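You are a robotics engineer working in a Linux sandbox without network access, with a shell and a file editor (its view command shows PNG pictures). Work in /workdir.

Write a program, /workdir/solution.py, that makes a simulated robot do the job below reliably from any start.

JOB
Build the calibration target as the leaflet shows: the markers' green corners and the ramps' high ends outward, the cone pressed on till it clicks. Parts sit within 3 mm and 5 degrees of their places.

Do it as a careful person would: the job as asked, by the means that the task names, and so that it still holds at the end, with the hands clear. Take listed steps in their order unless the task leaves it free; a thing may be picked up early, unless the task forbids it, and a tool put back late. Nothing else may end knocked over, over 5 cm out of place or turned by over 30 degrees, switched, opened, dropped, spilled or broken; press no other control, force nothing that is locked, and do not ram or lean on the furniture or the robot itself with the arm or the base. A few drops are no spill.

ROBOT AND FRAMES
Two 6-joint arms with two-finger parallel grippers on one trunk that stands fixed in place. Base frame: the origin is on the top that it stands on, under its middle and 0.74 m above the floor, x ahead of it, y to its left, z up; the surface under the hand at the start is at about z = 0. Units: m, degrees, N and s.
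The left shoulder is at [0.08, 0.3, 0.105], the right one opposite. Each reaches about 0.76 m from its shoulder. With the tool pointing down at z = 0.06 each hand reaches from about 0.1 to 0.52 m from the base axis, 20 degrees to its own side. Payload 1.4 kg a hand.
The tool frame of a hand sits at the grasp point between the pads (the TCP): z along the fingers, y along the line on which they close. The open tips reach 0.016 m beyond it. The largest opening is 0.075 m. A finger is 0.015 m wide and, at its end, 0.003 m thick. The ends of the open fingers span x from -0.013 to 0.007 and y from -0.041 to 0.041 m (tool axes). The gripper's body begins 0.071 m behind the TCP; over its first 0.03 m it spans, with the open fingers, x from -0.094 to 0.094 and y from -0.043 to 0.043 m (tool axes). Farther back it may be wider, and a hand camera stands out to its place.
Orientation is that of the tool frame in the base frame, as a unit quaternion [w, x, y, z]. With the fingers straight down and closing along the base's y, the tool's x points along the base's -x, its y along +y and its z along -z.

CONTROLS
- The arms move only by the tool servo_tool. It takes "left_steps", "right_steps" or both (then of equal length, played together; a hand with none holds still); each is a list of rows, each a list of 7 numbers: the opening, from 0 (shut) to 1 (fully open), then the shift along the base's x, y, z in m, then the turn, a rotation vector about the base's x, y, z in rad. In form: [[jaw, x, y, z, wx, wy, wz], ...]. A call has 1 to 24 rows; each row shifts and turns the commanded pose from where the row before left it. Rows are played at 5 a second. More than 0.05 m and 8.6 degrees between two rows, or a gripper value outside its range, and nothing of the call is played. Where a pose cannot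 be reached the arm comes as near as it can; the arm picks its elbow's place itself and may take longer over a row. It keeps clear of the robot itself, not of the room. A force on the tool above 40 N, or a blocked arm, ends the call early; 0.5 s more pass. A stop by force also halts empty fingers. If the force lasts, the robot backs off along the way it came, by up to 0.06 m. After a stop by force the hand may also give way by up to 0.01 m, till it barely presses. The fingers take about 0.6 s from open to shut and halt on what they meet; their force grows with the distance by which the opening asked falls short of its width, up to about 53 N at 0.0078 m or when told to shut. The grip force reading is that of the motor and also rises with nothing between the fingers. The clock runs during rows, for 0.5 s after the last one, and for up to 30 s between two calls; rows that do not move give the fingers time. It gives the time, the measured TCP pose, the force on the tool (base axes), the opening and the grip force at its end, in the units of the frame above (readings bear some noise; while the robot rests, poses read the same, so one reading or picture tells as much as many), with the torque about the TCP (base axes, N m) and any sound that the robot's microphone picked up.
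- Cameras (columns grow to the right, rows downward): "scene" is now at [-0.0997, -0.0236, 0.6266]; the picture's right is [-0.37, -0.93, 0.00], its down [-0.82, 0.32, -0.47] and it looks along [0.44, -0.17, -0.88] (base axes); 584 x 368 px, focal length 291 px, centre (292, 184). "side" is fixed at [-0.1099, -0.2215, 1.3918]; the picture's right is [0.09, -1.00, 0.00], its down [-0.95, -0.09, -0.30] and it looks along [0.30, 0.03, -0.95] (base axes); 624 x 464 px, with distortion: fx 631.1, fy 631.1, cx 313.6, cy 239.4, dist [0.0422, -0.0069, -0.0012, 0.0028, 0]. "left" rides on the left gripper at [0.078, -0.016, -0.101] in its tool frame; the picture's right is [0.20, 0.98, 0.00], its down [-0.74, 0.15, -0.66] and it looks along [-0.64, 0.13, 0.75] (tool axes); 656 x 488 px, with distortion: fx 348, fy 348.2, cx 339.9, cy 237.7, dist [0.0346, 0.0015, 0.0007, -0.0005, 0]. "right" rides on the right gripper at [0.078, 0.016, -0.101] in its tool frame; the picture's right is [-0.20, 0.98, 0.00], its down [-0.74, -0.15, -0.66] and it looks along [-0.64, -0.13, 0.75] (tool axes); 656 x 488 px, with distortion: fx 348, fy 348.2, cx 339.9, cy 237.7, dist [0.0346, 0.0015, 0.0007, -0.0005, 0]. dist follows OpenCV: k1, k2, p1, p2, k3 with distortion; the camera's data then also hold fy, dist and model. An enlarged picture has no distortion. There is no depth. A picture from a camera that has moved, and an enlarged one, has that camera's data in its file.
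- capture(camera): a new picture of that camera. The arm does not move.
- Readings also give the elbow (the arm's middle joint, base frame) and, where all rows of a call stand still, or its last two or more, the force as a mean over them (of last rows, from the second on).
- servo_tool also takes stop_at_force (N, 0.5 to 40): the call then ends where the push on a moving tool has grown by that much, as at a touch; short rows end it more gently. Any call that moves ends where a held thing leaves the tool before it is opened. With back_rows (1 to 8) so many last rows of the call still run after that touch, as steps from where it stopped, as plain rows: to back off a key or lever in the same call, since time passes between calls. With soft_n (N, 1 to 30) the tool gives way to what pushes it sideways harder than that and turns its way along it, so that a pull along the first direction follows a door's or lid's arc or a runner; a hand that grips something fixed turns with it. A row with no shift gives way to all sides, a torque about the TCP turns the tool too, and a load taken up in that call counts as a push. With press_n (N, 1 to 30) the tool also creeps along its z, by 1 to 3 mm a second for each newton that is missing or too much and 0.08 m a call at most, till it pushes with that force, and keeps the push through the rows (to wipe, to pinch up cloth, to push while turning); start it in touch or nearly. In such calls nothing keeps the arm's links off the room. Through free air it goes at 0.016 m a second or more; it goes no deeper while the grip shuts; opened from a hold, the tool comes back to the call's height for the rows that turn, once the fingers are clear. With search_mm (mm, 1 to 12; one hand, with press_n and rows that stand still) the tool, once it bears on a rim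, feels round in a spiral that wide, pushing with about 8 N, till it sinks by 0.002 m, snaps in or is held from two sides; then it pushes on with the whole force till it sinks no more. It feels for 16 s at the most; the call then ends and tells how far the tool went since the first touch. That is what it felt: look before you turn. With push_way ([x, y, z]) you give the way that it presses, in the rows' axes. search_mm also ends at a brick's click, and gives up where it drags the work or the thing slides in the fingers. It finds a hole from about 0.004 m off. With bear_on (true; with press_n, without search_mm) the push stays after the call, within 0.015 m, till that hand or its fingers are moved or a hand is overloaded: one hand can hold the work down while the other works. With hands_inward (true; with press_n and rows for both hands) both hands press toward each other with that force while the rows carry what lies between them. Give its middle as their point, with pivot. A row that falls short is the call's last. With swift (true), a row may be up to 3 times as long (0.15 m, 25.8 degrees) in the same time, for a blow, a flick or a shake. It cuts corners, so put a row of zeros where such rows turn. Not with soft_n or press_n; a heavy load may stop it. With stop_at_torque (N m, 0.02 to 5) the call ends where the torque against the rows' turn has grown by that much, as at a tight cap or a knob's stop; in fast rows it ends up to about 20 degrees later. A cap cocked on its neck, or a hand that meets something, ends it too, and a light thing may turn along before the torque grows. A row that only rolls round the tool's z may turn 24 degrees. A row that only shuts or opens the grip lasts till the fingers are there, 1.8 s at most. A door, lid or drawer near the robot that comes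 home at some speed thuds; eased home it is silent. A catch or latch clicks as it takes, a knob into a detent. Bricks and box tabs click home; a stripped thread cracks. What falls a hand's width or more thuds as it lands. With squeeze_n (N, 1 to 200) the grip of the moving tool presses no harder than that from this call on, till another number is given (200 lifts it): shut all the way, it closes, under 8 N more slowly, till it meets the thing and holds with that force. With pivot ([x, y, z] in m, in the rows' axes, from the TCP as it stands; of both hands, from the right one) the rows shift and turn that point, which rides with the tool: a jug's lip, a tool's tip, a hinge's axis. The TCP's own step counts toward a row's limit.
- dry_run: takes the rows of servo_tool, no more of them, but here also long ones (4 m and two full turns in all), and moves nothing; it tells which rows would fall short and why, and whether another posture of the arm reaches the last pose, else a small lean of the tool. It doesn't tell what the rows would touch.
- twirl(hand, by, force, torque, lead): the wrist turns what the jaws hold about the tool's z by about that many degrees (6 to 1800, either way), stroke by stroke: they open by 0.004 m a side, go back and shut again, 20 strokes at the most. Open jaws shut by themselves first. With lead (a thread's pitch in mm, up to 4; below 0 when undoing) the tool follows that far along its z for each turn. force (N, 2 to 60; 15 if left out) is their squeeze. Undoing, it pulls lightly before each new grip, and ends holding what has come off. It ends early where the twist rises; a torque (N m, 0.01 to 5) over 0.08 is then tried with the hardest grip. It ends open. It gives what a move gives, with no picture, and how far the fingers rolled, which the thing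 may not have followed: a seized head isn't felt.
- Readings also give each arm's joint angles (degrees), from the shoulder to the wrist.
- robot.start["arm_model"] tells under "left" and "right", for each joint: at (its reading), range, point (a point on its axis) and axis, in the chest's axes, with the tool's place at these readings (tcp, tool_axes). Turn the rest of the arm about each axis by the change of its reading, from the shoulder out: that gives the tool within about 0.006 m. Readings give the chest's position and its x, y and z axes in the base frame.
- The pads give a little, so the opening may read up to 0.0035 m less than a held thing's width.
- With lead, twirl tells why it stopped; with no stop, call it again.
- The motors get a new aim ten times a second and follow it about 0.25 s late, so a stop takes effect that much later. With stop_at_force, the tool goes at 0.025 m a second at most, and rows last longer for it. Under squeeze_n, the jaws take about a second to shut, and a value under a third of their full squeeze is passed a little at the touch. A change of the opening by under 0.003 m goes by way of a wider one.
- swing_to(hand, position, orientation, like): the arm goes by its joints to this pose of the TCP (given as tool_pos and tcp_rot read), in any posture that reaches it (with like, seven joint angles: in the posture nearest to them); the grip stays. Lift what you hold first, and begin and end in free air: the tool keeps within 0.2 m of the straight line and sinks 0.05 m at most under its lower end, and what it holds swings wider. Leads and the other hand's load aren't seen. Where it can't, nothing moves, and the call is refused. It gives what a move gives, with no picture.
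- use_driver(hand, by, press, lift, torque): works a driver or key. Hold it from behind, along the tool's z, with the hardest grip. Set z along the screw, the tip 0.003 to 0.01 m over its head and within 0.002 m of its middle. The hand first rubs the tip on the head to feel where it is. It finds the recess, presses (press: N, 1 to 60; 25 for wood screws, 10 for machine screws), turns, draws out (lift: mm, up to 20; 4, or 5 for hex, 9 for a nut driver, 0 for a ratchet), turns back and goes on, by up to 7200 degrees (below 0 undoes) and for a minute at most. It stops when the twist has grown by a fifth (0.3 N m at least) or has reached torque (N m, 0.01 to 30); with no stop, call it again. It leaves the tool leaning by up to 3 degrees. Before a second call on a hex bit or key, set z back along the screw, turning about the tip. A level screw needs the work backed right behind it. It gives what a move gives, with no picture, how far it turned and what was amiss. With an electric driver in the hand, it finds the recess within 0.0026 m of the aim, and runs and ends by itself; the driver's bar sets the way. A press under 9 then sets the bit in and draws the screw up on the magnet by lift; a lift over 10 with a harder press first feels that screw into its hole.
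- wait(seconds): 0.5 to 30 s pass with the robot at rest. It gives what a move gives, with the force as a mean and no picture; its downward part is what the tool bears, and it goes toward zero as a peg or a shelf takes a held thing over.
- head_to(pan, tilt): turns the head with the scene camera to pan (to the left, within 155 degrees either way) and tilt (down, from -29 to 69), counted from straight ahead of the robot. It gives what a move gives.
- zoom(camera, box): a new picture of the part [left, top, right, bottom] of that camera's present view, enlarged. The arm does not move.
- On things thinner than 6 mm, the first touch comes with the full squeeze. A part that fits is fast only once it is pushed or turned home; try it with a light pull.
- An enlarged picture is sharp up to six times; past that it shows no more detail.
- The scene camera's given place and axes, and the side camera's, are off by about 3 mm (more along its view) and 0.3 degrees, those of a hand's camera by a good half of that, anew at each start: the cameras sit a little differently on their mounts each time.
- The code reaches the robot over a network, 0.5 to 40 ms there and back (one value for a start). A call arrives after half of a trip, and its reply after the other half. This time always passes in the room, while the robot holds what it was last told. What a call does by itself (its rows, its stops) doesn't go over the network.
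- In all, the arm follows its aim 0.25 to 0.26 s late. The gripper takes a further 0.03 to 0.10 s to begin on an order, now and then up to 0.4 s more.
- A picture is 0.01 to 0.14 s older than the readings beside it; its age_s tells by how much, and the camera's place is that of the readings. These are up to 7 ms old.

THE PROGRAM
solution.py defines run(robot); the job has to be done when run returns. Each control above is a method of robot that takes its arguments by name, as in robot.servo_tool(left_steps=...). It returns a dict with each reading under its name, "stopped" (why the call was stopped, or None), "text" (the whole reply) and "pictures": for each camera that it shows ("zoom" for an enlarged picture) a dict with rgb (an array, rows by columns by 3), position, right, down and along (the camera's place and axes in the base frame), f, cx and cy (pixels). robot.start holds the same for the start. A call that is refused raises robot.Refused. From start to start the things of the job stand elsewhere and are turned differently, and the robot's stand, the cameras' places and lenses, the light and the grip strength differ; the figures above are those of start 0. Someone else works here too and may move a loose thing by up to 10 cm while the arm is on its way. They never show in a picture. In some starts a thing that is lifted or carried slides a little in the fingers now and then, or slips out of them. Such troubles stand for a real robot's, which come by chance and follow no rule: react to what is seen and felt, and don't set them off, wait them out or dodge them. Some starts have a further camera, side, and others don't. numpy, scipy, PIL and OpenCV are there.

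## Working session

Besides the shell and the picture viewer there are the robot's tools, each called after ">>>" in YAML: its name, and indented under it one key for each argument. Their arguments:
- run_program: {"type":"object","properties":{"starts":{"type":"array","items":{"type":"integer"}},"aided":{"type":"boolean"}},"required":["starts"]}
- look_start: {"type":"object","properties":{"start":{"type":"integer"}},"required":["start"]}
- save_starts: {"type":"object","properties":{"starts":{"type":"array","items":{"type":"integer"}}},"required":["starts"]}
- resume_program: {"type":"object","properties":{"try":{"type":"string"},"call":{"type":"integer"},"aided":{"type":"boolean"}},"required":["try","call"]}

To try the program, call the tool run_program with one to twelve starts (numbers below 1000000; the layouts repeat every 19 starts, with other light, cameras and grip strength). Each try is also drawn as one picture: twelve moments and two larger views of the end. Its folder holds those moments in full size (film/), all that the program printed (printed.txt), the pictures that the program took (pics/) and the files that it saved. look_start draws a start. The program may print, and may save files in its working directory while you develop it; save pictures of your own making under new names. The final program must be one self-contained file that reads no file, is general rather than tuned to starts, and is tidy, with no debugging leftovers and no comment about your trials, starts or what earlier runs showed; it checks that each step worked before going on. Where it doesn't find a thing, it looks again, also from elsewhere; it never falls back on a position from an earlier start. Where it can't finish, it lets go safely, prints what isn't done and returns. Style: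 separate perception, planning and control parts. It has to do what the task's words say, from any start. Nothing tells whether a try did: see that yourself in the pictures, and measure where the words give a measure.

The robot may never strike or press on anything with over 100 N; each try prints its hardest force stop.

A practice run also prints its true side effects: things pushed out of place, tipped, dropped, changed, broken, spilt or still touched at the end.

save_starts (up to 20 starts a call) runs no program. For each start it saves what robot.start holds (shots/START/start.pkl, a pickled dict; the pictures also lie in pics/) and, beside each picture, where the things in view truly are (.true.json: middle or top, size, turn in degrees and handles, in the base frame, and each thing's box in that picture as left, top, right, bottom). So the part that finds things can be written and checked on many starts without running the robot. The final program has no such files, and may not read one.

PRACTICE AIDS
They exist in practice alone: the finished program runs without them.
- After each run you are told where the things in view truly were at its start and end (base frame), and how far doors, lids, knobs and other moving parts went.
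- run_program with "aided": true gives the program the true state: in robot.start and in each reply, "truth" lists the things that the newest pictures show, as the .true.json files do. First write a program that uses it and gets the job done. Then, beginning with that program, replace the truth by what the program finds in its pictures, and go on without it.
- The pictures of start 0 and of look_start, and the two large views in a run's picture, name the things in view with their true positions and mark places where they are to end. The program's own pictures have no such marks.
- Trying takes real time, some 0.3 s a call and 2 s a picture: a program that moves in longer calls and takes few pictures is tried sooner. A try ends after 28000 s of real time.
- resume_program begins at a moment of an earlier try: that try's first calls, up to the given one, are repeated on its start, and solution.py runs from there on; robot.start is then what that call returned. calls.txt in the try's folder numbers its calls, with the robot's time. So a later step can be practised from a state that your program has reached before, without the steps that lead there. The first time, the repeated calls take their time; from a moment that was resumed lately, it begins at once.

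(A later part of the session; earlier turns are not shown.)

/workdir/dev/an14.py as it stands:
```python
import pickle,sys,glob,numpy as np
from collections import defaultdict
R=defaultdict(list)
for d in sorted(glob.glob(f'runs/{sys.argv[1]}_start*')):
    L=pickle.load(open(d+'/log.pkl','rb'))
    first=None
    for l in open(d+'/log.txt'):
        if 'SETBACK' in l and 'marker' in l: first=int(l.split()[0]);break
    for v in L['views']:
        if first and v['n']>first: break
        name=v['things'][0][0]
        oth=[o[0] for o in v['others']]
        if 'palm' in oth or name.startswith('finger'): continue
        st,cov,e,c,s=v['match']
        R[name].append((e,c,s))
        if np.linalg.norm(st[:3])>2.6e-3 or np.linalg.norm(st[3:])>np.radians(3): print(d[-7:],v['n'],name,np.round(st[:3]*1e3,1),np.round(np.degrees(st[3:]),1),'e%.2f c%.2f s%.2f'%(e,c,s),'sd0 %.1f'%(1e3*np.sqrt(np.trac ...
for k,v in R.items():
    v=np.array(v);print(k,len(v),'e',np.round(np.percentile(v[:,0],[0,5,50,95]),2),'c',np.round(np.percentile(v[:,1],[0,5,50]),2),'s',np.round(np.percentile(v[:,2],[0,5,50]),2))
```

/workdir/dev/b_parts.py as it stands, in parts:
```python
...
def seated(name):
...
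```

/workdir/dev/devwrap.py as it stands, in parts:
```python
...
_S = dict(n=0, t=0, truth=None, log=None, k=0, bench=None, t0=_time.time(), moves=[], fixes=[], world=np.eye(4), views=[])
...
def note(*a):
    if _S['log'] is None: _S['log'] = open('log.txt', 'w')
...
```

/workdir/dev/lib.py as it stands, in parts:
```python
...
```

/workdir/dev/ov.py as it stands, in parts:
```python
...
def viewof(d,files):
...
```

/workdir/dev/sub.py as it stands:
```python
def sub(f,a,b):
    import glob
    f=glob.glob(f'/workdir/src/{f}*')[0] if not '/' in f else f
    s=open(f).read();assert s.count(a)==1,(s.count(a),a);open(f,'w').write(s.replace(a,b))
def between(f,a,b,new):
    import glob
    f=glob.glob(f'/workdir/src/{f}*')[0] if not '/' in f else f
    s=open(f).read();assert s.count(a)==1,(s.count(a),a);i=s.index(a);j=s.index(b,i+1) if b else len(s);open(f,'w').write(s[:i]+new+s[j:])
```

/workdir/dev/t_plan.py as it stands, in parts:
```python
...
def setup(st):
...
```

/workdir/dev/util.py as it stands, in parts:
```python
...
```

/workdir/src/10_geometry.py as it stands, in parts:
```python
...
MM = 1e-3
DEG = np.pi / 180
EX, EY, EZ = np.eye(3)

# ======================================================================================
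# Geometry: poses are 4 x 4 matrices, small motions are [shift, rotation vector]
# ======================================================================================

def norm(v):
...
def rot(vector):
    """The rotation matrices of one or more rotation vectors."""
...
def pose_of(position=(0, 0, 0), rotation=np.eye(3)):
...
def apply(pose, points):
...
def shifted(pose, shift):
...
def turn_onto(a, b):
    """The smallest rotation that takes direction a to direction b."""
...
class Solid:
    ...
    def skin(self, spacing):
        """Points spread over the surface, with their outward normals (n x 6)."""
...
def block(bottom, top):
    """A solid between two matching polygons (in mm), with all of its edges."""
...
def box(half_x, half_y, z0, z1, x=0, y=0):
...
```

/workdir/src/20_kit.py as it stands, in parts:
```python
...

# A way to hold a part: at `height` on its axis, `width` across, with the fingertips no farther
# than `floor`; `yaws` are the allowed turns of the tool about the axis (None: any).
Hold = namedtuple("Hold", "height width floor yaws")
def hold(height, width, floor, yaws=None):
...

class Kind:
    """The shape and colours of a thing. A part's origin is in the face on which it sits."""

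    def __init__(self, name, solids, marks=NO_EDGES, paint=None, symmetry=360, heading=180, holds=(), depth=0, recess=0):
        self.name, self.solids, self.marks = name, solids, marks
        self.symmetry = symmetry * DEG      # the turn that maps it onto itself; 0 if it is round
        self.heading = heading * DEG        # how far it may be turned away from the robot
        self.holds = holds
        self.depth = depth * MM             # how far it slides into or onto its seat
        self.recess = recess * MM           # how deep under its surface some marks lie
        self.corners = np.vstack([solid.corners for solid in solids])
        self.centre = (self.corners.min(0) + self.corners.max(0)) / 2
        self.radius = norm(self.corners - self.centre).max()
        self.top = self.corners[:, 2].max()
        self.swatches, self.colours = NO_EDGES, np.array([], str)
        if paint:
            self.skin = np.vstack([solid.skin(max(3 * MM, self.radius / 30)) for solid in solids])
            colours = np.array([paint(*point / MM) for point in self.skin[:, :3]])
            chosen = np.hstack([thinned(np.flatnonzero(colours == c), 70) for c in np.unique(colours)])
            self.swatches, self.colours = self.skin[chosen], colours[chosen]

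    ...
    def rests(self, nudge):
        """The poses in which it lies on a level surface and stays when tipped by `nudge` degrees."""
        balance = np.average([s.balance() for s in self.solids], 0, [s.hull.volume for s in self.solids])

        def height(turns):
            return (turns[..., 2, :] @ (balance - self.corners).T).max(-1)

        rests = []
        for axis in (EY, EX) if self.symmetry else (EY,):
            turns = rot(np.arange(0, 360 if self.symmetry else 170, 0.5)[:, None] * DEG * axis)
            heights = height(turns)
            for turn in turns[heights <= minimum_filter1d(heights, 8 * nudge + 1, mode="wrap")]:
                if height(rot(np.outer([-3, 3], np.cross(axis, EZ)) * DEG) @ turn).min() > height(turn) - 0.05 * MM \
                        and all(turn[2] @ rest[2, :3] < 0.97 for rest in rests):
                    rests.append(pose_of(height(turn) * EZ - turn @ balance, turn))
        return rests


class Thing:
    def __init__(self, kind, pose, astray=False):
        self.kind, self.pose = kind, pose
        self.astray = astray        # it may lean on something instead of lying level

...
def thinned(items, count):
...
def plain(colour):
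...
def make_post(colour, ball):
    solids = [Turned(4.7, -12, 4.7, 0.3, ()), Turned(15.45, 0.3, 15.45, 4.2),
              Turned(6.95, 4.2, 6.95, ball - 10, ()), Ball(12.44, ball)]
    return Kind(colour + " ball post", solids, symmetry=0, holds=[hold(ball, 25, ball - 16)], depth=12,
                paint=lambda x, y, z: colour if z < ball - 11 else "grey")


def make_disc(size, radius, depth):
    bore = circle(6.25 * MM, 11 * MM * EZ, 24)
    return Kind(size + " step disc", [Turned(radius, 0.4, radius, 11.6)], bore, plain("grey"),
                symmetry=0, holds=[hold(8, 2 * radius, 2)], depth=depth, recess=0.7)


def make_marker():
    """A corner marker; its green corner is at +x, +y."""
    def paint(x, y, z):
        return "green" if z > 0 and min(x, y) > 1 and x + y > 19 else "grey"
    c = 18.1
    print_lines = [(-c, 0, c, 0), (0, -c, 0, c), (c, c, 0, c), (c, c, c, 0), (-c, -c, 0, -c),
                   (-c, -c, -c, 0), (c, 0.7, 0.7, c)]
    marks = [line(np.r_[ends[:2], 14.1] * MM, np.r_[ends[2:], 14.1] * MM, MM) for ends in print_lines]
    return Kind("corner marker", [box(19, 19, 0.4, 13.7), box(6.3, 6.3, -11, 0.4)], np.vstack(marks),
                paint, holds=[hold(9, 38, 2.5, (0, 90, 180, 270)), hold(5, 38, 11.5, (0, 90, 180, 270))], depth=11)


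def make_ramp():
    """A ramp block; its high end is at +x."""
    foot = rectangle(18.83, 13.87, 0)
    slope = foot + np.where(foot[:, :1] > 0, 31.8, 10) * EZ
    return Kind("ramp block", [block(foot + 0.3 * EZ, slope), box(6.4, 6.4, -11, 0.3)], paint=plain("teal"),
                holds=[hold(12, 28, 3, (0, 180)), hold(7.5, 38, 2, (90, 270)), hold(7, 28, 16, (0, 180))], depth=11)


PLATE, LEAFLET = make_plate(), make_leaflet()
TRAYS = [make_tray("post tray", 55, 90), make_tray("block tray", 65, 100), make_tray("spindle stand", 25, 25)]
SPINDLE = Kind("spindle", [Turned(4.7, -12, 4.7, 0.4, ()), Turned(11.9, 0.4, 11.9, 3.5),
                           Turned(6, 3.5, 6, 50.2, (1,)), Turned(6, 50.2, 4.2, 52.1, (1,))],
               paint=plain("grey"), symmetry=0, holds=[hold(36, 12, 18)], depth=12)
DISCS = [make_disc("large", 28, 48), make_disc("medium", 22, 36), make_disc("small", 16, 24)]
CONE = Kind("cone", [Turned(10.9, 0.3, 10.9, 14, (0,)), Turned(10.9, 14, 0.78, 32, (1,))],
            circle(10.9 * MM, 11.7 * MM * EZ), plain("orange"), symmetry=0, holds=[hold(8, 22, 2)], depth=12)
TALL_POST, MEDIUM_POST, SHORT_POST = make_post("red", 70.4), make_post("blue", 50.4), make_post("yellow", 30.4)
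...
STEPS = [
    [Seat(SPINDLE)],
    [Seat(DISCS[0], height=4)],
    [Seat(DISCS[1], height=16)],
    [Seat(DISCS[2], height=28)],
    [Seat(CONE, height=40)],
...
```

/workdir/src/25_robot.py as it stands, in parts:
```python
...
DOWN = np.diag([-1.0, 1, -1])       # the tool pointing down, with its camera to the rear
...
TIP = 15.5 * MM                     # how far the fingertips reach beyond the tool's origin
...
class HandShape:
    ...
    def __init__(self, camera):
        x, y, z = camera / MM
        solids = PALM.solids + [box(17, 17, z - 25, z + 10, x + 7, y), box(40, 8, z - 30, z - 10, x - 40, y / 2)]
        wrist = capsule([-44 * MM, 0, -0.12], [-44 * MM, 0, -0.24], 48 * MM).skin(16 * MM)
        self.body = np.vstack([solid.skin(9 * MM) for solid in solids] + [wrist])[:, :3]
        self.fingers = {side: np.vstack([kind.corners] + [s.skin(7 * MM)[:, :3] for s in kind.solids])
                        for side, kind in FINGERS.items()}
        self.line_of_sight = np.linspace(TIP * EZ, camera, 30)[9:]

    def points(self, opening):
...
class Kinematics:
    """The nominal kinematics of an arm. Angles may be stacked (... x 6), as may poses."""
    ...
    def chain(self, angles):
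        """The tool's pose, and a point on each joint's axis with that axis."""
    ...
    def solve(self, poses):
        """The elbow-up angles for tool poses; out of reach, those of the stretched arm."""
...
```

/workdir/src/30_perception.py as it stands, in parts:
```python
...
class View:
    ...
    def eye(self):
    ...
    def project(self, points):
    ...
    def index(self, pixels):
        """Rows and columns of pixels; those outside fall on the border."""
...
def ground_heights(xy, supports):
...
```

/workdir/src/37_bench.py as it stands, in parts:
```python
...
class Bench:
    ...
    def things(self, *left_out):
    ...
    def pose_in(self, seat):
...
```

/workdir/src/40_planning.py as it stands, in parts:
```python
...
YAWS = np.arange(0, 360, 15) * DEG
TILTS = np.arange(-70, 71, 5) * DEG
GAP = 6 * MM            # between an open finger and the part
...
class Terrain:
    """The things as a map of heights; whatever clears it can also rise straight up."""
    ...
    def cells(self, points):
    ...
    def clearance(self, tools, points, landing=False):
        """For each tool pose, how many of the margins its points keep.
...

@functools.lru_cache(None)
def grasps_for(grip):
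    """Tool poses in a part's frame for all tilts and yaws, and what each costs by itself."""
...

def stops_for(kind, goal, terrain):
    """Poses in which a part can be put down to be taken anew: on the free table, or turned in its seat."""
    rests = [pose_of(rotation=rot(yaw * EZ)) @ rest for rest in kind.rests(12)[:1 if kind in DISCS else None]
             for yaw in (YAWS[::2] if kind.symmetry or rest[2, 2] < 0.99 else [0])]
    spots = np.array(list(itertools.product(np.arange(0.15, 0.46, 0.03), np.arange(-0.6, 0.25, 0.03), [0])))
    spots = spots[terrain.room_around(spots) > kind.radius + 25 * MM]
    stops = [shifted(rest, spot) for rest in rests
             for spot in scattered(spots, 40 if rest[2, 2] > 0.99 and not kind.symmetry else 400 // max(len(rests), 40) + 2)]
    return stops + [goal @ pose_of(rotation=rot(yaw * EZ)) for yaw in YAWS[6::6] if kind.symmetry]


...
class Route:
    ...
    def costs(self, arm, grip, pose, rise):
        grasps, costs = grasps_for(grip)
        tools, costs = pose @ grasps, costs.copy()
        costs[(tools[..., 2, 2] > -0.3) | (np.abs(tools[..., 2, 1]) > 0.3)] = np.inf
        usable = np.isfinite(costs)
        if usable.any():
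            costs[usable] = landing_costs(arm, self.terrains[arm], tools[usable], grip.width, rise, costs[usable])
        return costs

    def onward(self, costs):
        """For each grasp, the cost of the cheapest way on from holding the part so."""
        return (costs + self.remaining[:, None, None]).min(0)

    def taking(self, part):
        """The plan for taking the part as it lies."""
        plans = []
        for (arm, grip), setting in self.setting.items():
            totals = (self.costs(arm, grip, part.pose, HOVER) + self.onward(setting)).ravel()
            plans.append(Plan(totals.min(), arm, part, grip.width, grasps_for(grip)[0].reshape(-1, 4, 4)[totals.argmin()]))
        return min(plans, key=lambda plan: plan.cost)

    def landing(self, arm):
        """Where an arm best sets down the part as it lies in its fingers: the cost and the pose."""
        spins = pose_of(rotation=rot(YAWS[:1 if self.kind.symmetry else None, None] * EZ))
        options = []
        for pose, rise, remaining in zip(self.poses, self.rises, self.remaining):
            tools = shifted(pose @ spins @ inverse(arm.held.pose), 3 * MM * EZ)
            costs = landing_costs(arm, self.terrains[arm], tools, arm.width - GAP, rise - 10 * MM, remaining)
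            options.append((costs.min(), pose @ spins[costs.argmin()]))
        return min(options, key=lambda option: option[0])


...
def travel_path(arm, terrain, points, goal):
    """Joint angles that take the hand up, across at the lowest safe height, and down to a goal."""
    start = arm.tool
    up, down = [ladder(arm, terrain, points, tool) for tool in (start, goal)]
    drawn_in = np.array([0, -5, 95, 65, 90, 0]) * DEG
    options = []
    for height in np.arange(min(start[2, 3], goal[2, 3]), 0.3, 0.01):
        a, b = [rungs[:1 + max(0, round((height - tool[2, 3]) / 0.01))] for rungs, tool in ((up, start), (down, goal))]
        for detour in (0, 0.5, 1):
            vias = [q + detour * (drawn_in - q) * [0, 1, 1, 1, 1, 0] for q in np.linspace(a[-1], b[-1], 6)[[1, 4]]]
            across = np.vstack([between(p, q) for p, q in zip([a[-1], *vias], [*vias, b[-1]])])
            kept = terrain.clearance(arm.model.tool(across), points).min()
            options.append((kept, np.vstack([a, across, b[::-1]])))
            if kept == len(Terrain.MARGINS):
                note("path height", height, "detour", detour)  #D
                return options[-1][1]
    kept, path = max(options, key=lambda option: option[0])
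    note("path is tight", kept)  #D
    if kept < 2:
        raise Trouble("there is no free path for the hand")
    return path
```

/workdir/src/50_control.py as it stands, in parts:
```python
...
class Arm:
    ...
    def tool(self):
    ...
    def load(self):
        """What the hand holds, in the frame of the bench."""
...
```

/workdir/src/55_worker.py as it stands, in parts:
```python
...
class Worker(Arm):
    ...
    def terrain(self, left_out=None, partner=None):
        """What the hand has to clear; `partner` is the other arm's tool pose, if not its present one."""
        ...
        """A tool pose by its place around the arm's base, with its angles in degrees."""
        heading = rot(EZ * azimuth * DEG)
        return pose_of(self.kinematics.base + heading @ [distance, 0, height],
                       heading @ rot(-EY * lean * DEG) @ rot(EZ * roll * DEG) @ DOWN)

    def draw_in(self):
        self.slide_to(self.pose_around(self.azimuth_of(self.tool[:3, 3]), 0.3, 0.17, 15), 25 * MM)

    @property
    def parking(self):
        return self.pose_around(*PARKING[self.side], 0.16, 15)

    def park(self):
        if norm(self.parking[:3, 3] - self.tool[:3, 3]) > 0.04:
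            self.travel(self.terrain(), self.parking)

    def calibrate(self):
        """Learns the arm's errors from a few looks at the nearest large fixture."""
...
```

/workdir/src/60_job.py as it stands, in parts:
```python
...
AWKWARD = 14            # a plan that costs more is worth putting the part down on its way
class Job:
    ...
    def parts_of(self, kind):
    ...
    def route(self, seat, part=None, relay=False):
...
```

View /workdir/view/a.png

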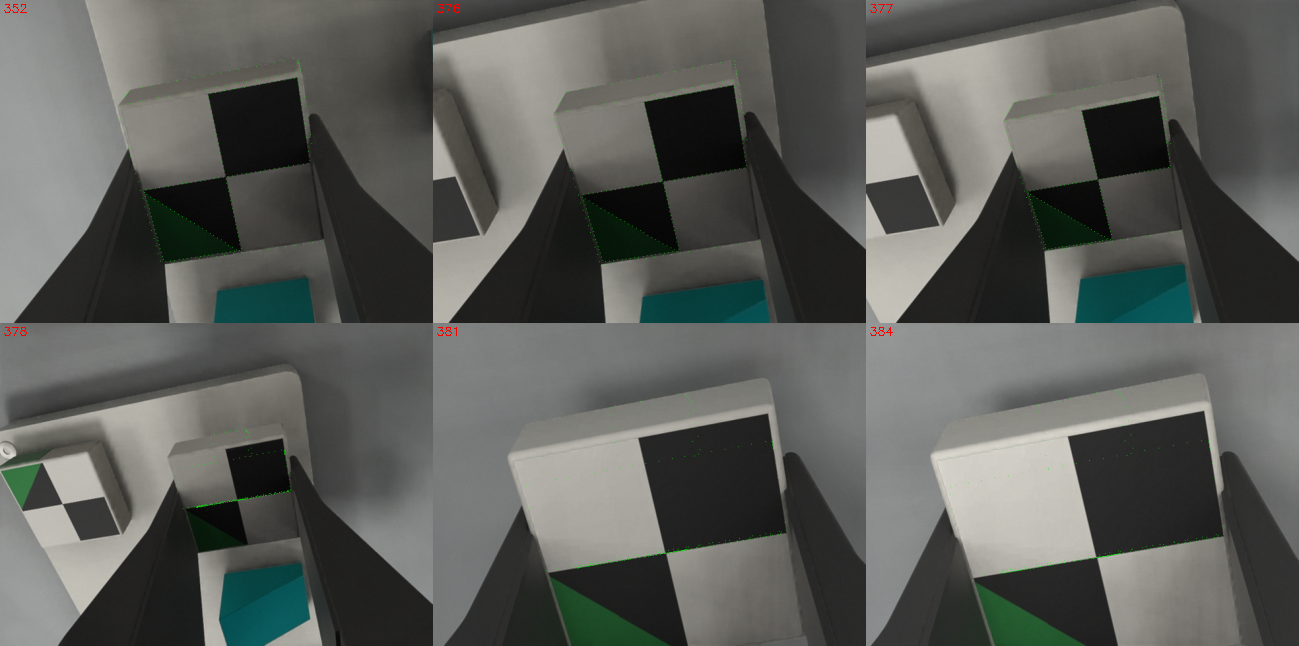

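```bash
cd /workdir && cat > /tmp/a.py <<'E'
import sys;sys.path.insert(0,'dev')
from lib import *
for s,n in((13,354),(15,398)):
    L=load(f'runs/010_start{s}/log.pkl');K=Kinematics(L['start']['arm_model']['right'],L['start']['chest position'])
    for w in L['wrench']:
        if n-4<=w['n']<=n+1:
            T=K.chain(w['motors'])[0];print(s,w['n'],np.round(T[:3,3],3),'z',np.round(T[:3,2],2),'x',np.round(T[:3,0],2),np.round(w['motors']/DEG),np.round(w['F'],1),w['width'])
E
python3 /tmp/a.py; grep -A1 -h 'left the tool' runs/010_start1[35]/log.txt | grep REPLY | cut -c1-500; ls runs/010_start15 | grep -v -E '^[sv]0'; ls runs/010_start15/film; rm view/*; python3 - <<'E'
import cv2,numpy as np
a=cv2.imread('/workdir/runs/010_start15/v0412_survey.jpg');b=cv2.imread('/workdir/runs/010_start13/v0412_survey.jpg');print(a.shape)
cv2.imwrite('/workdir/view/a.png',np.vstack([cv2.resize(x,(1100,int(1100*x.shape[0]/x.shape[1])),interpolation=cv2.INTER_AREA) for x in (a,b)]))
E
```

```text
13 350 [ 0.217 -0.508  0.034] z [ 0.01  0.21 -0.98] x [-0.01  0.98  0.21] [-61.  18. 107.  64.  84.  28.] [-1.5  3.6 -1.4 -0.  -0.   0. ] 0.0372
13 351 [ 0.219 -0.51   0.057] z [ 0.02  0.21 -0.98] x [-0.01  0.98  0.21] [-61.  17. 103.  69.  84.  28.] [ 0.   0.3 -3.3 -0.1 -0.   0. ] 0.0372
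13 354 [ 0.257 -0.502  0.163] z [ 0.15 -0.09 -0.99] x [-0.31  0.94 -0.13] [-51.   3.  92.  76.  87.  21.] [-1.1  2.4 -1.2 -0.   0.   0. ] 0.0
13 355 [ 0.257 -0.503  0.163] z [ 0.15 -0.09 -0.99] x [-0.31  0.94 -0.13] [-51.   3.  92.  76.  87.  21.] [-1.3  2.4 -0.4 -0.   0.   0. ] 0.0
15 394 [ 0.294 -0.574  0.037] z [-0.14 -0.03 -0.99] x [-0.99 -0.02  0.14] [-42.  33.  84.  68.  97. -43.] [ 2.7  0.3  3.1 -0.   0.   0. ] 0.0502
15 395 [ 0.294 -0.573  0.037] z [-0.14 -0.04 -0.99] x [-0.99 -0.02  0.14] [-42.  32.  85.  67.  97. -43.] [-1.3 -0.1 -0.2 -0.   0.   0. ] 0.0372
15 396 [ 0.294 -0.573  0.061] z [-0.14 -0.03 -0.99] x [-0.99 -0.03  0.14] [-42.  32.  81.  73.  97. -43.] [-0.2  0.  -2.4 -0.  -0.1  0. ] 0.0372
15 398 [ 0.34  -0.475  0.168] z [ 0.24 -0.15 -0.96] x [-0.94 -0.26 -0.2 ] [-26.   5.  90.  68.  92. -41.] [-2.5  1.7 -1.9  0.  -0.  -0. ] 0.0
15 399 [ 0.34  -0.475  0.168] z [ 0.24 -0.15 -0.96] x [-0.94 -0.26 -0.2 ] [-26.   5.  90.  69.  92. -41.] [-1.   1.1 -0.7 -0.  -0.1 -0. ] 0.0
354 528s REPLY {'stopped': 'stopped in row 10 (right hand): the held thing left the tool; the commanded pose is now the measured one', 'heard': 'thud', 'stopped in row 10 (right hand)': 'the held thing left the tool; the commanded pose is now the measured one'}
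398 578s REPLY {'stopped': 'stopped in row 8 (right hand): the held thing left the tool; the commanded pose is now the measured one', 'stopped in row 8 (right hand)': 'the held thing left the tool; the commanded pose is now the measured one'}
calls.txt
film
film.png
log.pkl
log.txt
pics
printed.txt
solution.py
00_0s.png
01_64s.png
02_118s.png
03_175s.png
04_259s.png
05_368s.png
06_572s.png
07_765s.png
08_864s.png
09_977s.png
10_1081s.png
11_1152s.png
(1000, 1534, 3)
```

View /workdir/view/a.png

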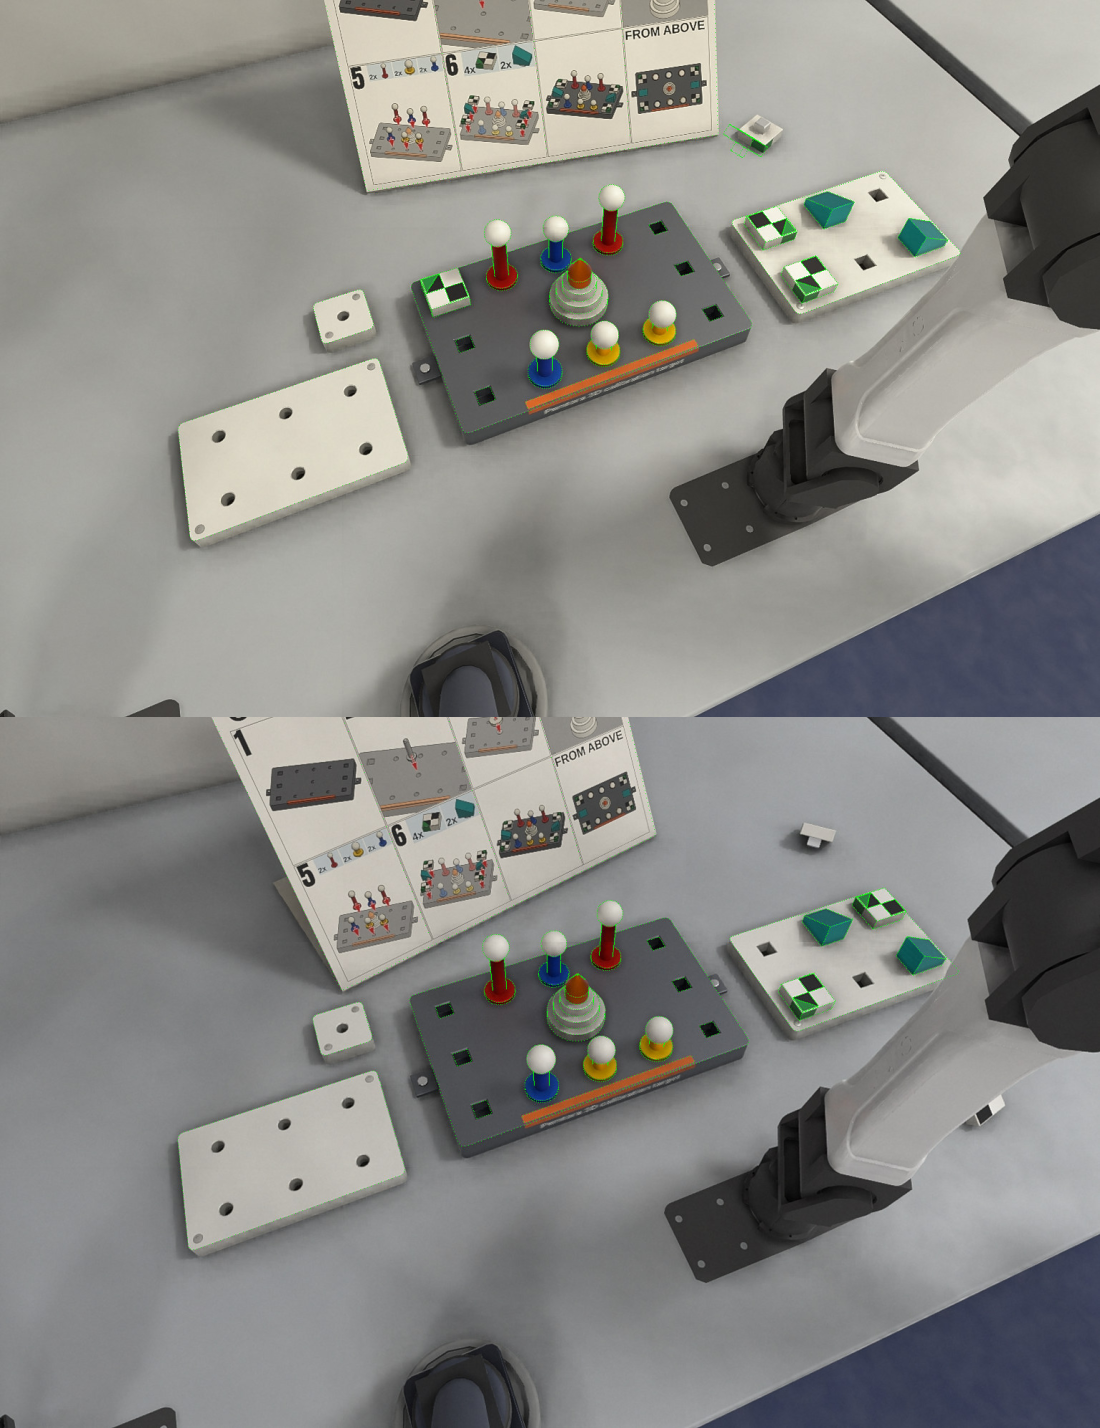

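```bash
cd /workdir && sed -i 's/>2.6e-3/>1.9e-3/' dev/an14.py && python3 dev/an14.py 010 | cut -c1-120; for s in 12 16 18 203; do grep -m3 -E 'thing ramp|search ramp' runs/010_start$s/log.txt | cut -c1-200; done; for s in 12 14 16 17 18 101 203 307; do echo -n "$s: aligns $(grep -c 'align error' runs/010_start$s/log.txt) fails $(grep -c 'set False' runs/010_start$s/log.txt) pops $(grep -c pop runs/010_start$s/log.txt) plans $(grep -c PLAN runs/010_start$s/log.txt) | "; done
```

```text
tart101 148 cone [-2.2  1.   1.9] [ 0.4 -1.3  0.1] e0.75 c1.00 s0.83 sd0 2.9
tart101 230 yellow ball post [0.4 1.3 2.3] [ 0.1 -0.   0.2] e0.81 c1.00 s0.79 sd0 2.9
start12 169 cone [-1.3  0.5  1.7] [-0.  -1.3  0. ] e0.73 c1.00 s0.83 sd0 2.9
start13 157 cone [-2.4  0.5  1.2] [ 0.  -1.1 -0.1] e0.69 c1.00 s0.85 sd0 2.9
start13 378 corner marker [ -0.7  -6.3 -14.5] [63.7 -0.4  0.6] e0.69 c1.00 s0.86 sd0 23.1
start15 91 medium step disc [-0.1  0.  -4.4] [0.1 0.3 0. ] e0.76 c1.00 s0.89 sd0 2.9
start15 157 cone [-1.7  1.   1.5] [-0.4 -0.7  0. ] e0.78 c1.00 s0.76 sd0 2.9
start16 164 cone [-1.3 -1.1  1.5] [ 0.9 -0.6  0. ] e0.76 c1.00 s0.85 sd0 2.9
start17 143 cone [-1.4  1.4  1.3] [-0.9 -0.4  0.1] e0.71 c0.89 s0.85 sd0 2.9
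start18 271 red ball post [ -0.2  -0.4 -13.8] [ 0.2  1.2 -0. ] e0.76 c1.00 s0.97 sd0 2.9
tart203 180 cone [-1.8  0.4  1.1] [-0.2 -1.3 -0. ] e0.73 c1.00 s0.85 sd0 2.9
tart203 252 blue ball post [ -0.3   0.7 -10.4] [0.7 0.  0. ] e0.75 c1.00 s0.95 sd0 2.9
tart307 88 medium step disc [ 2.4  0.3 -0.8] [-0.1  0.4 -0. ] e0.50 c1.00 s0.84 sd0 2.9
tart307 90 medium step disc [-1.8 -0.   1.1] [0.3 1.3 0. ] e0.49 c1.00 s0.88 sd0 23.1
tart307 93 medium step disc [-2.2 -0.3  0.6] [ 0.  -0.5  0.1] e0.65 c1.00 s0.86 sd0 1.4
spindle 55 e [0.64 0.66 0.73 0.79] c [1. 1. 1.] s [0.61 0.63 0.67]
large step disc 54 e [0.67 0.77 0.83 0.86] c [1. 1. 1.] s [0.75 0.77 0.89]
medium step disc 63 e [0.43 0.45 0.68 0.77] c [1. 1. 1.] s [0.71 0.74 0.87]
small step disc 50 e [0.65 0.65 0.73 0.79] c [1. 1. 1.] s [0.64 0.65 0.81]
cone 55 e [0.68 0.69 0.73 0.79] c [0.89 0.89 0.95] s [0.75 0.76 0.82]
red ball post 118 e [0.74 0.77 0.84 0.89] c [1. 1. 1.] s [0.96 0.96 0.96]
yellow ball post 103 e [0.65 0.69 0.76 0.81] c [0.97 0.97 1.  ] s [0.78 0.88 0.9 ]
blue ball post 115 e [0.71 0.72 0.81 0.87] c [1. 1. 1.] s [0.93 0.95 0.95]
corner marker 186 e [0.64 0.69 0.74 0.8 ] c [0.5  0.86 0.94] s [0.85 0.87 0.94]
ramp block 95 e [0.63 0.64 0.72 0.85] c [0.95 1.   1.  ] s [0.69 0.73 0.8 ]
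15 12s search ramp block False [[[0.2266 -0.5668 0.018] [-0. -0. 1.00] 0.85] [[0.2989 -0.4966 0.018] [0. 0. 1.00] 0.83] [[0.3026 -0.517 0.018] [0. -0. 1.00] 0.3114]]
15 12s thing ramp block [0.2256 -0.5652 0.018] [-0. -0. 90.00]
15 12s thing ramp block [0.298 -0.4951 0.018] [0. -0. -179.50]
16 14s search ramp block False [[[0.2949 -0.4987 0.018] [0. 0. 1.00] 0.77] [[0.2294 -0.5652 0.018] [0. 0. 1.00] 0.5016] [[0.2984 -0.519 0.018] [0. -0. 1.00] 0.3094]]
16 14s thing ramp block [0.298 -0.4948 0.018] [0. -0. -179.60]
16 14s thing ramp block [0.2327 -0.5615 0.018] [-0. -0. 122.20]
16 14s search ramp block False [[[0.2963 -0.4995 0.018] [0. 0. 1.00] 0.78] [[0.2311 -0.5664 0.018] [0. 0. 1.00] 0.524] [[0.2998 -0.5196 0.018] [0. -0. 1.00] 0.3137]]
16 14s thing ramp block [0.298 -0.4951 0.018] [-0. 0. -179.50]
16 14s thing ramp block [0.233 -0.5624 0.018] [0. -0. 122.50]
15 12s search ramp block False [[[0.2965 -0.4992 0.018] [0. 0. 1.00] 0.85] [[0.2313 -0.566 0.018] [-0. 0. 1.00] 0.5629] [[0.3 -0.5196 0.018] [-0. -0. 1.00] 0.3183]]
15 12s thing ramp block [0.298 -0.4949 0.018] [0. -0. -179.50]
15 12s thing ramp block [0.2332 -0.5621 0.018] [-0. -0. 122.30]
12: aligns 39 fails 0 pops 0 plans 20 | 14: aligns 39 fails 0 pops 0 plans 19 | 16: aligns 40 fails 0 pops 0 plans 20 | 17: aligns 36 fails 0 pops 0 plans 19 | 18: aligns 48 fails 0 pops 0 plans 20 | 101: aligns 48 fails 1 pops 0 plans 19 | 203: aligns 42 fails 0 pops 0 plans 21 | 307: aligns 49 fails 1 pops 0 plans 19 | 
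```

```bash
cd /workdir && cat > dev/t_lie.py <<'E'
from t_plan import *
import pickle,os
lib._S['log']=open('/dev/null','w')
job=setup(21);b=job.bench;allparts=list(b.parts)
rng=np.random.default_rng(0)
seats=[s for st in STEPS for s in st]
idx=[int(a) for a in sys.argv[1:]] or [0,2,4,5,9,10,12,13]
for i in idx:
    seat=seats[i];kind=seat.kind;b.parts=list(allparts);b.seated={}
    for s in seats[:i+1]:
        b.parts.remove(job.parts_of(s.kind)[0])
        if s is not seat: b.seated[s]=Thing(s.kind,b.pose_in(s))
    T=Terrain(b.things())
    for rest in kind.rests(1):
        res=[];t0=time.time()
        while len(res)<10:
            xy=rng.uniform([.15,-.6],[.46,-.03 if kind.symmetry else .18]);z=ground_heights(xy[None],b.supports)[0]
            p=Thing(kind,pose_of([*xy,z],rot(EZ*rng.uniform(0,6.28)))@rest,True)
            pts=apply(p.pose,kind.skin[:,:3]);h=T.layers[0][T.cells(pts)]
            if np.abs(h-z).max()>1e-3: continue
            b.parts.append(p);plan=job.route(seat,p).taking(p)
            if plan.cost>AWKWARD: plan=job.route(seat,p,True).taking(p)
            b.parts.remove(p);res.append(f"{plan.cost:.0f}{'^' if z else ''}")
        print(seat.name,'up',np.round(rest[2,:3],2),'stable' if any(r[2,:3]@rest[2,:3]>.99 for r in kind.rests(12)) else '',' '.join(res),round(time.time()-t0),'s',flush=True)
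E
cd dev; (python3 t_lie.py 0 2 4 5 9 10 > /tmp/l1.txt 2>&1 &) ; timeout 560 python3 t_lie.py 12 13; cat /tmp/l1.txt
```

```text
corner marker at row -1, column 2 up [0. 0. 1.] stable 8 9 8 11 11 7^ 2 11 3 3 20 s
corner marker at row -1, column 2 up [-0.67  0.    0.74] stable 8^ 15 18 15 inf 26 19 16 15 24^ 76 s
corner marker at row -1, column 2 up [-1.  0.  0.] stable 24 36^ 36 24 30 44 inf 31 inf 18 71 s
corner marker at row -1, column 2 up [-0.  0. -1.] stable 45 45^ 46^ 45 inf 46 46 46 38^ 47 57 s
corner marker at row -1, column 2 up [ 1.  0. -0.] stable 30^ inf 29 50^ inf inf 23^ inf 23 16 64 s
corner marker at row -1, column 2 up [0.67 0.   0.74] stable 12 8 inf 11^ 2 9 4^ 9 20 17 19 s
corner marker at row -1, column 2 up [0.   0.67 0.74] stable 8 26 9 inf 6 9 6^ 16 8 6 24 s
corner marker at row -1, column 2 up [0. 1. 0.] stable 29 25 inf 37 24^ 43^ 42^ 36 11 30^ 76 s
corner marker at row -1, column 2 up [ 0. -1. -0.] stable inf 39 20^ 52^ 16^ 34 inf 21 34^ 36^ 91 s
spindle at row 0, column 0 up [0. 0. 1.]  0 0 1 2 1^ 0 1^ 1 1^ 1^ 3 s
spindle at row 0, column 0 up [-0.99  0.   -0.12] stable inf inf inf inf^ inf inf^ inf inf inf inf^ 19 s
medium step disc at row 0, column 0 up [0. 0. 1.] stable 1 1 3 1^ 1 1^ 2 1 2 25 6 s
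medium step disc at row 0, column 0 up [-1.  0.  0.] stable inf inf inf 17 20 19 12 13 inf^ inf 33 s
cone at row 0, column 0 up [0. 0. 1.] stable 1 2 3 2 3^ 3 4 4 3 2 3 s
cone at row 0, column 0 up [-1.  0.  0.] stable 11^ inf^ 15 inf 10 20 13 12 12^ 10 30 s
cone at row 0, column 0 up [-0.87  0.   -0.48] stable inf inf^ inf inf^ inf inf inf inf inf inf 57 s
red ball post at row 1, column -1 up [-1.    0.   -0.04] stable inf inf^ inf inf 11 inf inf inf inf 11 11 s
yellow ball post at row -1, column 0 up [-0.99  0.   -0.11] stable inf inf^ inf inf inf inf 11^ inf^ inf^ 13^ 11 s
blue ball post at row -1, column 1 up [-1.    0.   -0.07] stable 11 inf inf inf inf inf^ inf inf inf inf 13 s
```

```bash
cd /workdir && pkill -f t_lie; rm view/*; cat > /tmp/a.py <<'E'
import sys;sys.path.insert(0,'dev')
from ov import *
def sv(run,d):
    return viewof(d,{d['n']:f"{run}/s{d['n']:04d}.png"})
ims=[]
for run,i,pts in (('runs/010_start15',1,[(.441,-.505)]),('runs/010_start13',2,[(.431,-.576),(.078,-.512)])):
    L=load(run+'/log.pkl');a=sv(run,L['surveys'][0]);b=sv(run,L['surveys'][i])
    g=b.focal[0]/a.focal[0]
    before=cv2.warpAffine(a.image,np.c_[g*np.eye(2),b.middle-g*a.middle],b.size.tolist())
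    d=norm(cv2.blur(b.image-before,(3,3)));print(g,b.middle-g*a.middle,np.percentile(d,[50,90,95,99]))
    D=cv2.cvtColor(np.uint8(np.clip(d*8,0,255)),cv2.COLOR_GRAY2BGR)
    for p in pts:
        x,y=b.project(np.r_[p,.012]).astype(int)
        ims.append(cv2.resize(bgr(b.rgb)[y-55:y+55,x-55:x+55],(330,330),interpolation=cv2.INTER_CUBIC))
cv2.imwrite('view/a.png',np.vstack([np.hstack(ims),cv2.resize(D,(990,645),interpolation=cv2.INTER_AREA)]))
E
python3 /tmp/a.py
```

```text
0.9940036987181009 [6.3234 6.7887] [  1.4427  24.5593  69.6827 270.3989]
1.001643598426328 [-4.3042  0.4469] [  1.396   16.0821  39.9029 148.5643]
```

View /workdir/view/a.png

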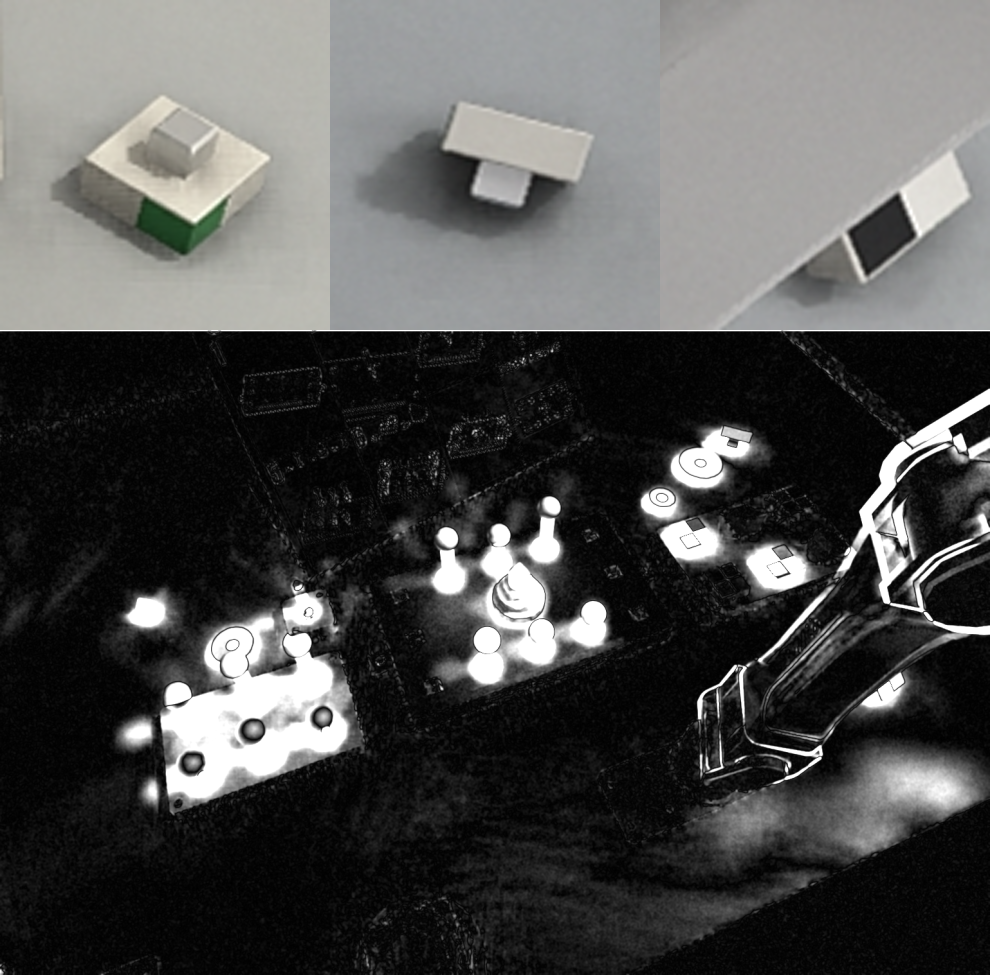

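```bash
cd /workdir && cp -r src src_010 && cat > /tmp/e.py <<'E'
import sys; sys.path.insert(0,'dev')
from sub import *
# ---- kit
between('20',"# A way to hold a part","class Kind:",'''class Hold:
    """A way to hold a part, at `height` on its axis and `width` across (in mm and degrees).

    The fingertips go `reach` beyond that point, but not below the height `floor`. The tool may be
    tilted against the axis by up to `tilt`, and turned about it to the `yaws` (None: any).
    """

    def __init__(self, height, width, reach, tilt, floor=-np.inf, yaws=None):
        self.height, self.width, self.reach, self.floor = np.array([height, width, reach, floor]) * MM
        self.tilt, self.yaws = tilt * DEG, yaws


''')
sub('20',"# ======================================================================================\n\nclass Hold","# ======================================================================================\n\nclass Hold")
between('20',"            colours = np.array([paint","            self.swatches, self.colours = self.skin[chosen]",'''            colours, painted = np.array([paint(*point / MM) for point in self.skin[:, :3]]), self.skin[:, 2] >= 0
            chosen = np.hstack([thinned(np.flatnonzero(painted & (colours == c)), 70) for c in np.unique(colours)])
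''')
sub('20',"    @functools.lru_cache(None)\n    def rests(",'''    def laid(self, turn):
        """The pose in which it touches the ground when so turned, with its centre over the origin."""
        return pose_of(-turn @ self.centre * [1, 1, 0] - (self.corners @ turn[2]).min() * EZ, turn)

    def leanings(self):
        """Poses with any side up, in which it may lean on something."""
        count = 130 if self.symmetry else 13
        polar = np.arccos(np.linspace(-0.99, 0.99, count)) if self.symmetry else np.linspace(0.1, 3, count)
        around = 2.4 * np.arange(count)
        ups = np.c_[np.sin(polar) * np.cos(around), np.sin(polar) * np.sin(around), np.cos(polar)]
        return [self.laid(turn_onto(up, EZ)) for up in ups]

    @functools.lru_cache(None)
    def rests(''')
sub('20',"rests.append(pose_of(height(turn) * EZ - turn @ balance, turn))","rests.append(self.laid(turn))")
between('20',"    def __init__(self, kind, pose, astray=False):","    @property\n    def centre",'''    def __init__(self, kind, pose, astray=False, leaning=False):
        self.kind, self.pose = kind, pose
        self.astray = astray        # it has fallen or been put down, and may lie anyhow
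        self.leaning = leaning      # it need not rest level on the ground

''')
sub('20',"holds=[hold(ball, 25, ball - 16)], depth=12,\n                paint","depth=12,\n                holds=[Hold(ball, 25, 19, 70), Hold(ball, 25, 7, 110)],\n                paint")
sub('20',"holds=[hold(8, 2 * radius, 2)]","holds=[Hold(8, 2 * radius, 12, 60, floor=2)]")
sub('20',"holds=[hold(9, 38, 2.5, (0, 90, 180, 270)), hold(5, 38, 11.5, (0, 90, 180, 270))]","holds=[Hold(7, 38, 12, 180, floor=2.3, yaws=(0, 90, 180, 270))]")
between('20','    return Kind("ramp block"',"\n\n\nPLATE, LEAFLET",'''    holds = [Hold(12, 28, 12, 70, floor=3, yaws=(0, 180)), Hold(10, 28, 4, 180, yaws=(0, 180)),
             Hold(6.5, 38, 12, 120, floor=2, yaws=(90, 270))]
    return Kind("ramp block", [block(foot + 0.3 * EZ, slope), box(6.4, 6.4, -11, 0.3)], paint=plain("teal"),
                holds=holds, depth=11)''')
sub('20',"holds=[hold(36, 12, 18)]","holds=[Hold(36, 12, 12, 70), Hold(40, 12, 3, 120)]")
sub('20',"symmetry=0, holds=[hold(8, 22, 2)], depth=12)","symmetry=0,\n            holds=[Hold(8, 22, 12, 60, floor=2), Hold(9, 22, 4, 150)], depth=12)")
# ---- planning
sub('25',"        self.line_of_sight = np.linspace(TIP * EZ, camera, 30)[9:]\n","")
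sub('25',"        x, y, z = camera / MM\n","        self.camera = camera\n        x, y, z = camera / MM\n")
sub('40',"TILTS = np.arange(-70, 71, 5) * DEG","TILTS = np.arange(-175, 181, 5) * DEG")
between('40',"@functools.lru_cache(None)\ndef grasps_for","def stops_for",'''def hand_turns(tilts):
    return rot(YAWS[:, None] * EZ) @ rot(-tilts[:, None, None] * EY) @ DOWN


@functools.lru_cache(None)
def grasps_for(grip):
    """Tool poses in a part's frame, by tilt and yaw."""
    tilts = TILTS[np.abs(TILTS) <= grip.tilt]
    reach = (grip.height - grip.floor - 6.5 * MM * np.abs(np.sin(tilts))) / np.abs(np.cos(tilts))
    reach = np.clip(reach, -MM, grip.reach)
    contact = np.c_[-reach / 5, 0 * reach, TIP - reach]
    turns = hand_turns(tilts)[:, np.isin(np.round(YAWS / DEG), grip.yaws or range(360))]
    return pose_of(grip.height * EZ - (turns @ contact[:, None, :, None])[..., 0], turns)


def landing_costs(arm, terrain, tools, width, rise, focus=TIP):
    """How awkward tool poses are: how the hand leans, how cramped the arm is there and `rise`
    above, and how closely the camera's view of the point `focus` ahead passes other things."""
    costs = np.full(tools.shape[:-2], np.inf)
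    usable = (tools[..., 2, 2] < -0.2) & (np.abs(tools[..., 2, 1]) < 0.5)
    if usable.any():
        tools = tools[usable]
        angles = arm.model.solve(np.stack([tools, shifted(tools, rise * EZ)]))
        room = arm.kinematics.room(angles).min(0) / DEG
        posture = np.interp(room, [0, 2.5, 5, 10, 20, 40], [25, 4, 1.8, 0.7, 0.25, 0], left=np.inf)
        posture += 0.2 * angles[0, :, 5] ** 2 + 40 * tools[:, 2, 1] ** 2 + (np.arccos(-tools[:, 2, 2].clip(-1)) / (28 * DEG)) ** 2
        kept = terrain.clearance(tools[room >= 0], arm.shape.points(width + 2 * GAP), landing=True)
        in_sight = terrain.clearance(tools[room >= 0], np.linspace(focus * EZ, arm.shape.camera, 30)[9:])
        posture[room >= 0] += np.array([np.inf, 16, 6, 2, 0.6, 0])[kept] + np.array([8, 7, 5, 3, 1, 0])[in_sight]
        costs[usable] = posture
    return costs


def lookout(arm, terrain, point):
    """The best tool pose from which to look at a point, and its cost."""
    options = []
    for distance in np.array([60, 90, 130]) * MM:
        tools = pose_of(point, hand_turns(np.arange(-20, 51, 10) * DEG)).reshape(-1, 4, 4) @ pose_of(-distance * EZ)
        costs = landing_costs(arm, terrain, tools, 50 * MM, 0, distance) + distance / (30 * MM)
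        options.append((costs.min(), tools[costs.argmin()]))
    return min(options, key=lambda option: option[0])


''')
between('40',"        grasps, costs = grasps_for(grip)\n","    def onward(",'''        """The costs of holding the part so at a pose; a kind's first holds are the firmest."""
        tools = pose @ grasps_for(grip)
        return landing_costs(arm, self.terrains[arm], tools, grip.width, rise) + self.kind.holds.index(grip)

''')
sub('40',"grasps_for(grip)[0].reshape","grasps_for(grip).reshape")
sub('40',"rise - 10 * MM, remaining)","rise - 10 * MM) + remaining")
between('40',"    for height in np.arange(min(start","    kept, path = max(options",'''    for detour, height in itertools.product((0, 0.5, 1), np.arange(min(start[2, 3], goal[2, 3]), 0.26, 0.01)):
        a, b = [rungs[:1 + max(0, round((height - tool[2, 3]) / 0.01))] for rungs, tool in ((up, start), (down, goal))]
        vias = [q + detour * (drawn_in - q) * [0, 1, 1, 1, 1, 0] for q in np.linspace(a[-1], b[-1], 6)[[1, 4]]]
        across = np.vstack([between(p, q) for p, q in zip([a[-1], *vias], [*vias, b[-1]])])
        kept = terrain.clearance(arm.model.tool(across), points).min()
        options.append((kept, np.vstack([a, across, b[::-1]])))
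        if kept == len(Terrain.MARGINS):
            note("path height", height, "detour", detour)  #D
            return options[-1][1]
''')
E
python3 /tmp/e.py && cd dev && (timeout 550 python3 t_lie.py 0 4 5 9 10 > /tmp/l1.txt 2>&1 &) ; cd /workdir/dev; timeout 560 python3 t_lie.py 13; cat /tmp/l1.txt
```

```text
ramp block at row 0, column 2 up [0. 0. 1.] stable 6 3 2 11 2 5^ 2 16 1 21^ 34 s
ramp block at row 0, column 2 up [-0.68  0.    0.74] stable 4 3^ 13 13 13 12 inf 24 15 12 74 s
ramp block at row 0, column 2 up [-1.  0.  0.] stable inf 25^ 14 18^ 17 16 26 34 18 18 117 s
ramp block at row 0, column 2 up [ 0.5   0.   -0.87] stable inf inf inf inf inf inf inf inf inf inf 123 s
ramp block at row 0, column 2 up [0.67 0.   0.74] stable 9^ inf 7 33^ 12 15 8^ inf 5 4 54 s
ramp block at row 0, column 2 up [0. 1. 0.] stable 35 35 inf 44^ 36 36 37 36 24 23 108 s
spindle at row 0, column 0 up [0. 0. 1.]  0 0 1 2 1^ 0 1^ 1 1^ 1^ 7 s
spindle at row 0, column 0 up [-0.99  0.   -0.12] stable 21 27 28 22^ 12 10^ 21 21 22 22^ 71 s
cone at row 0, column 0 up [0. 0. 1.] stable 1 1 3 1^ 1 1^ 4 1 11 4 7 s
cone at row 0, column 0 up [-1.  0.  0.] stable inf 17 18 inf 10 12 14 10 12 inf^ 137 s
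cone at row 0, column 0 up [-0.87  0.   -0.48] stable 19 19^ 28 19 19 19 23 23^ 28 21 262 s
```

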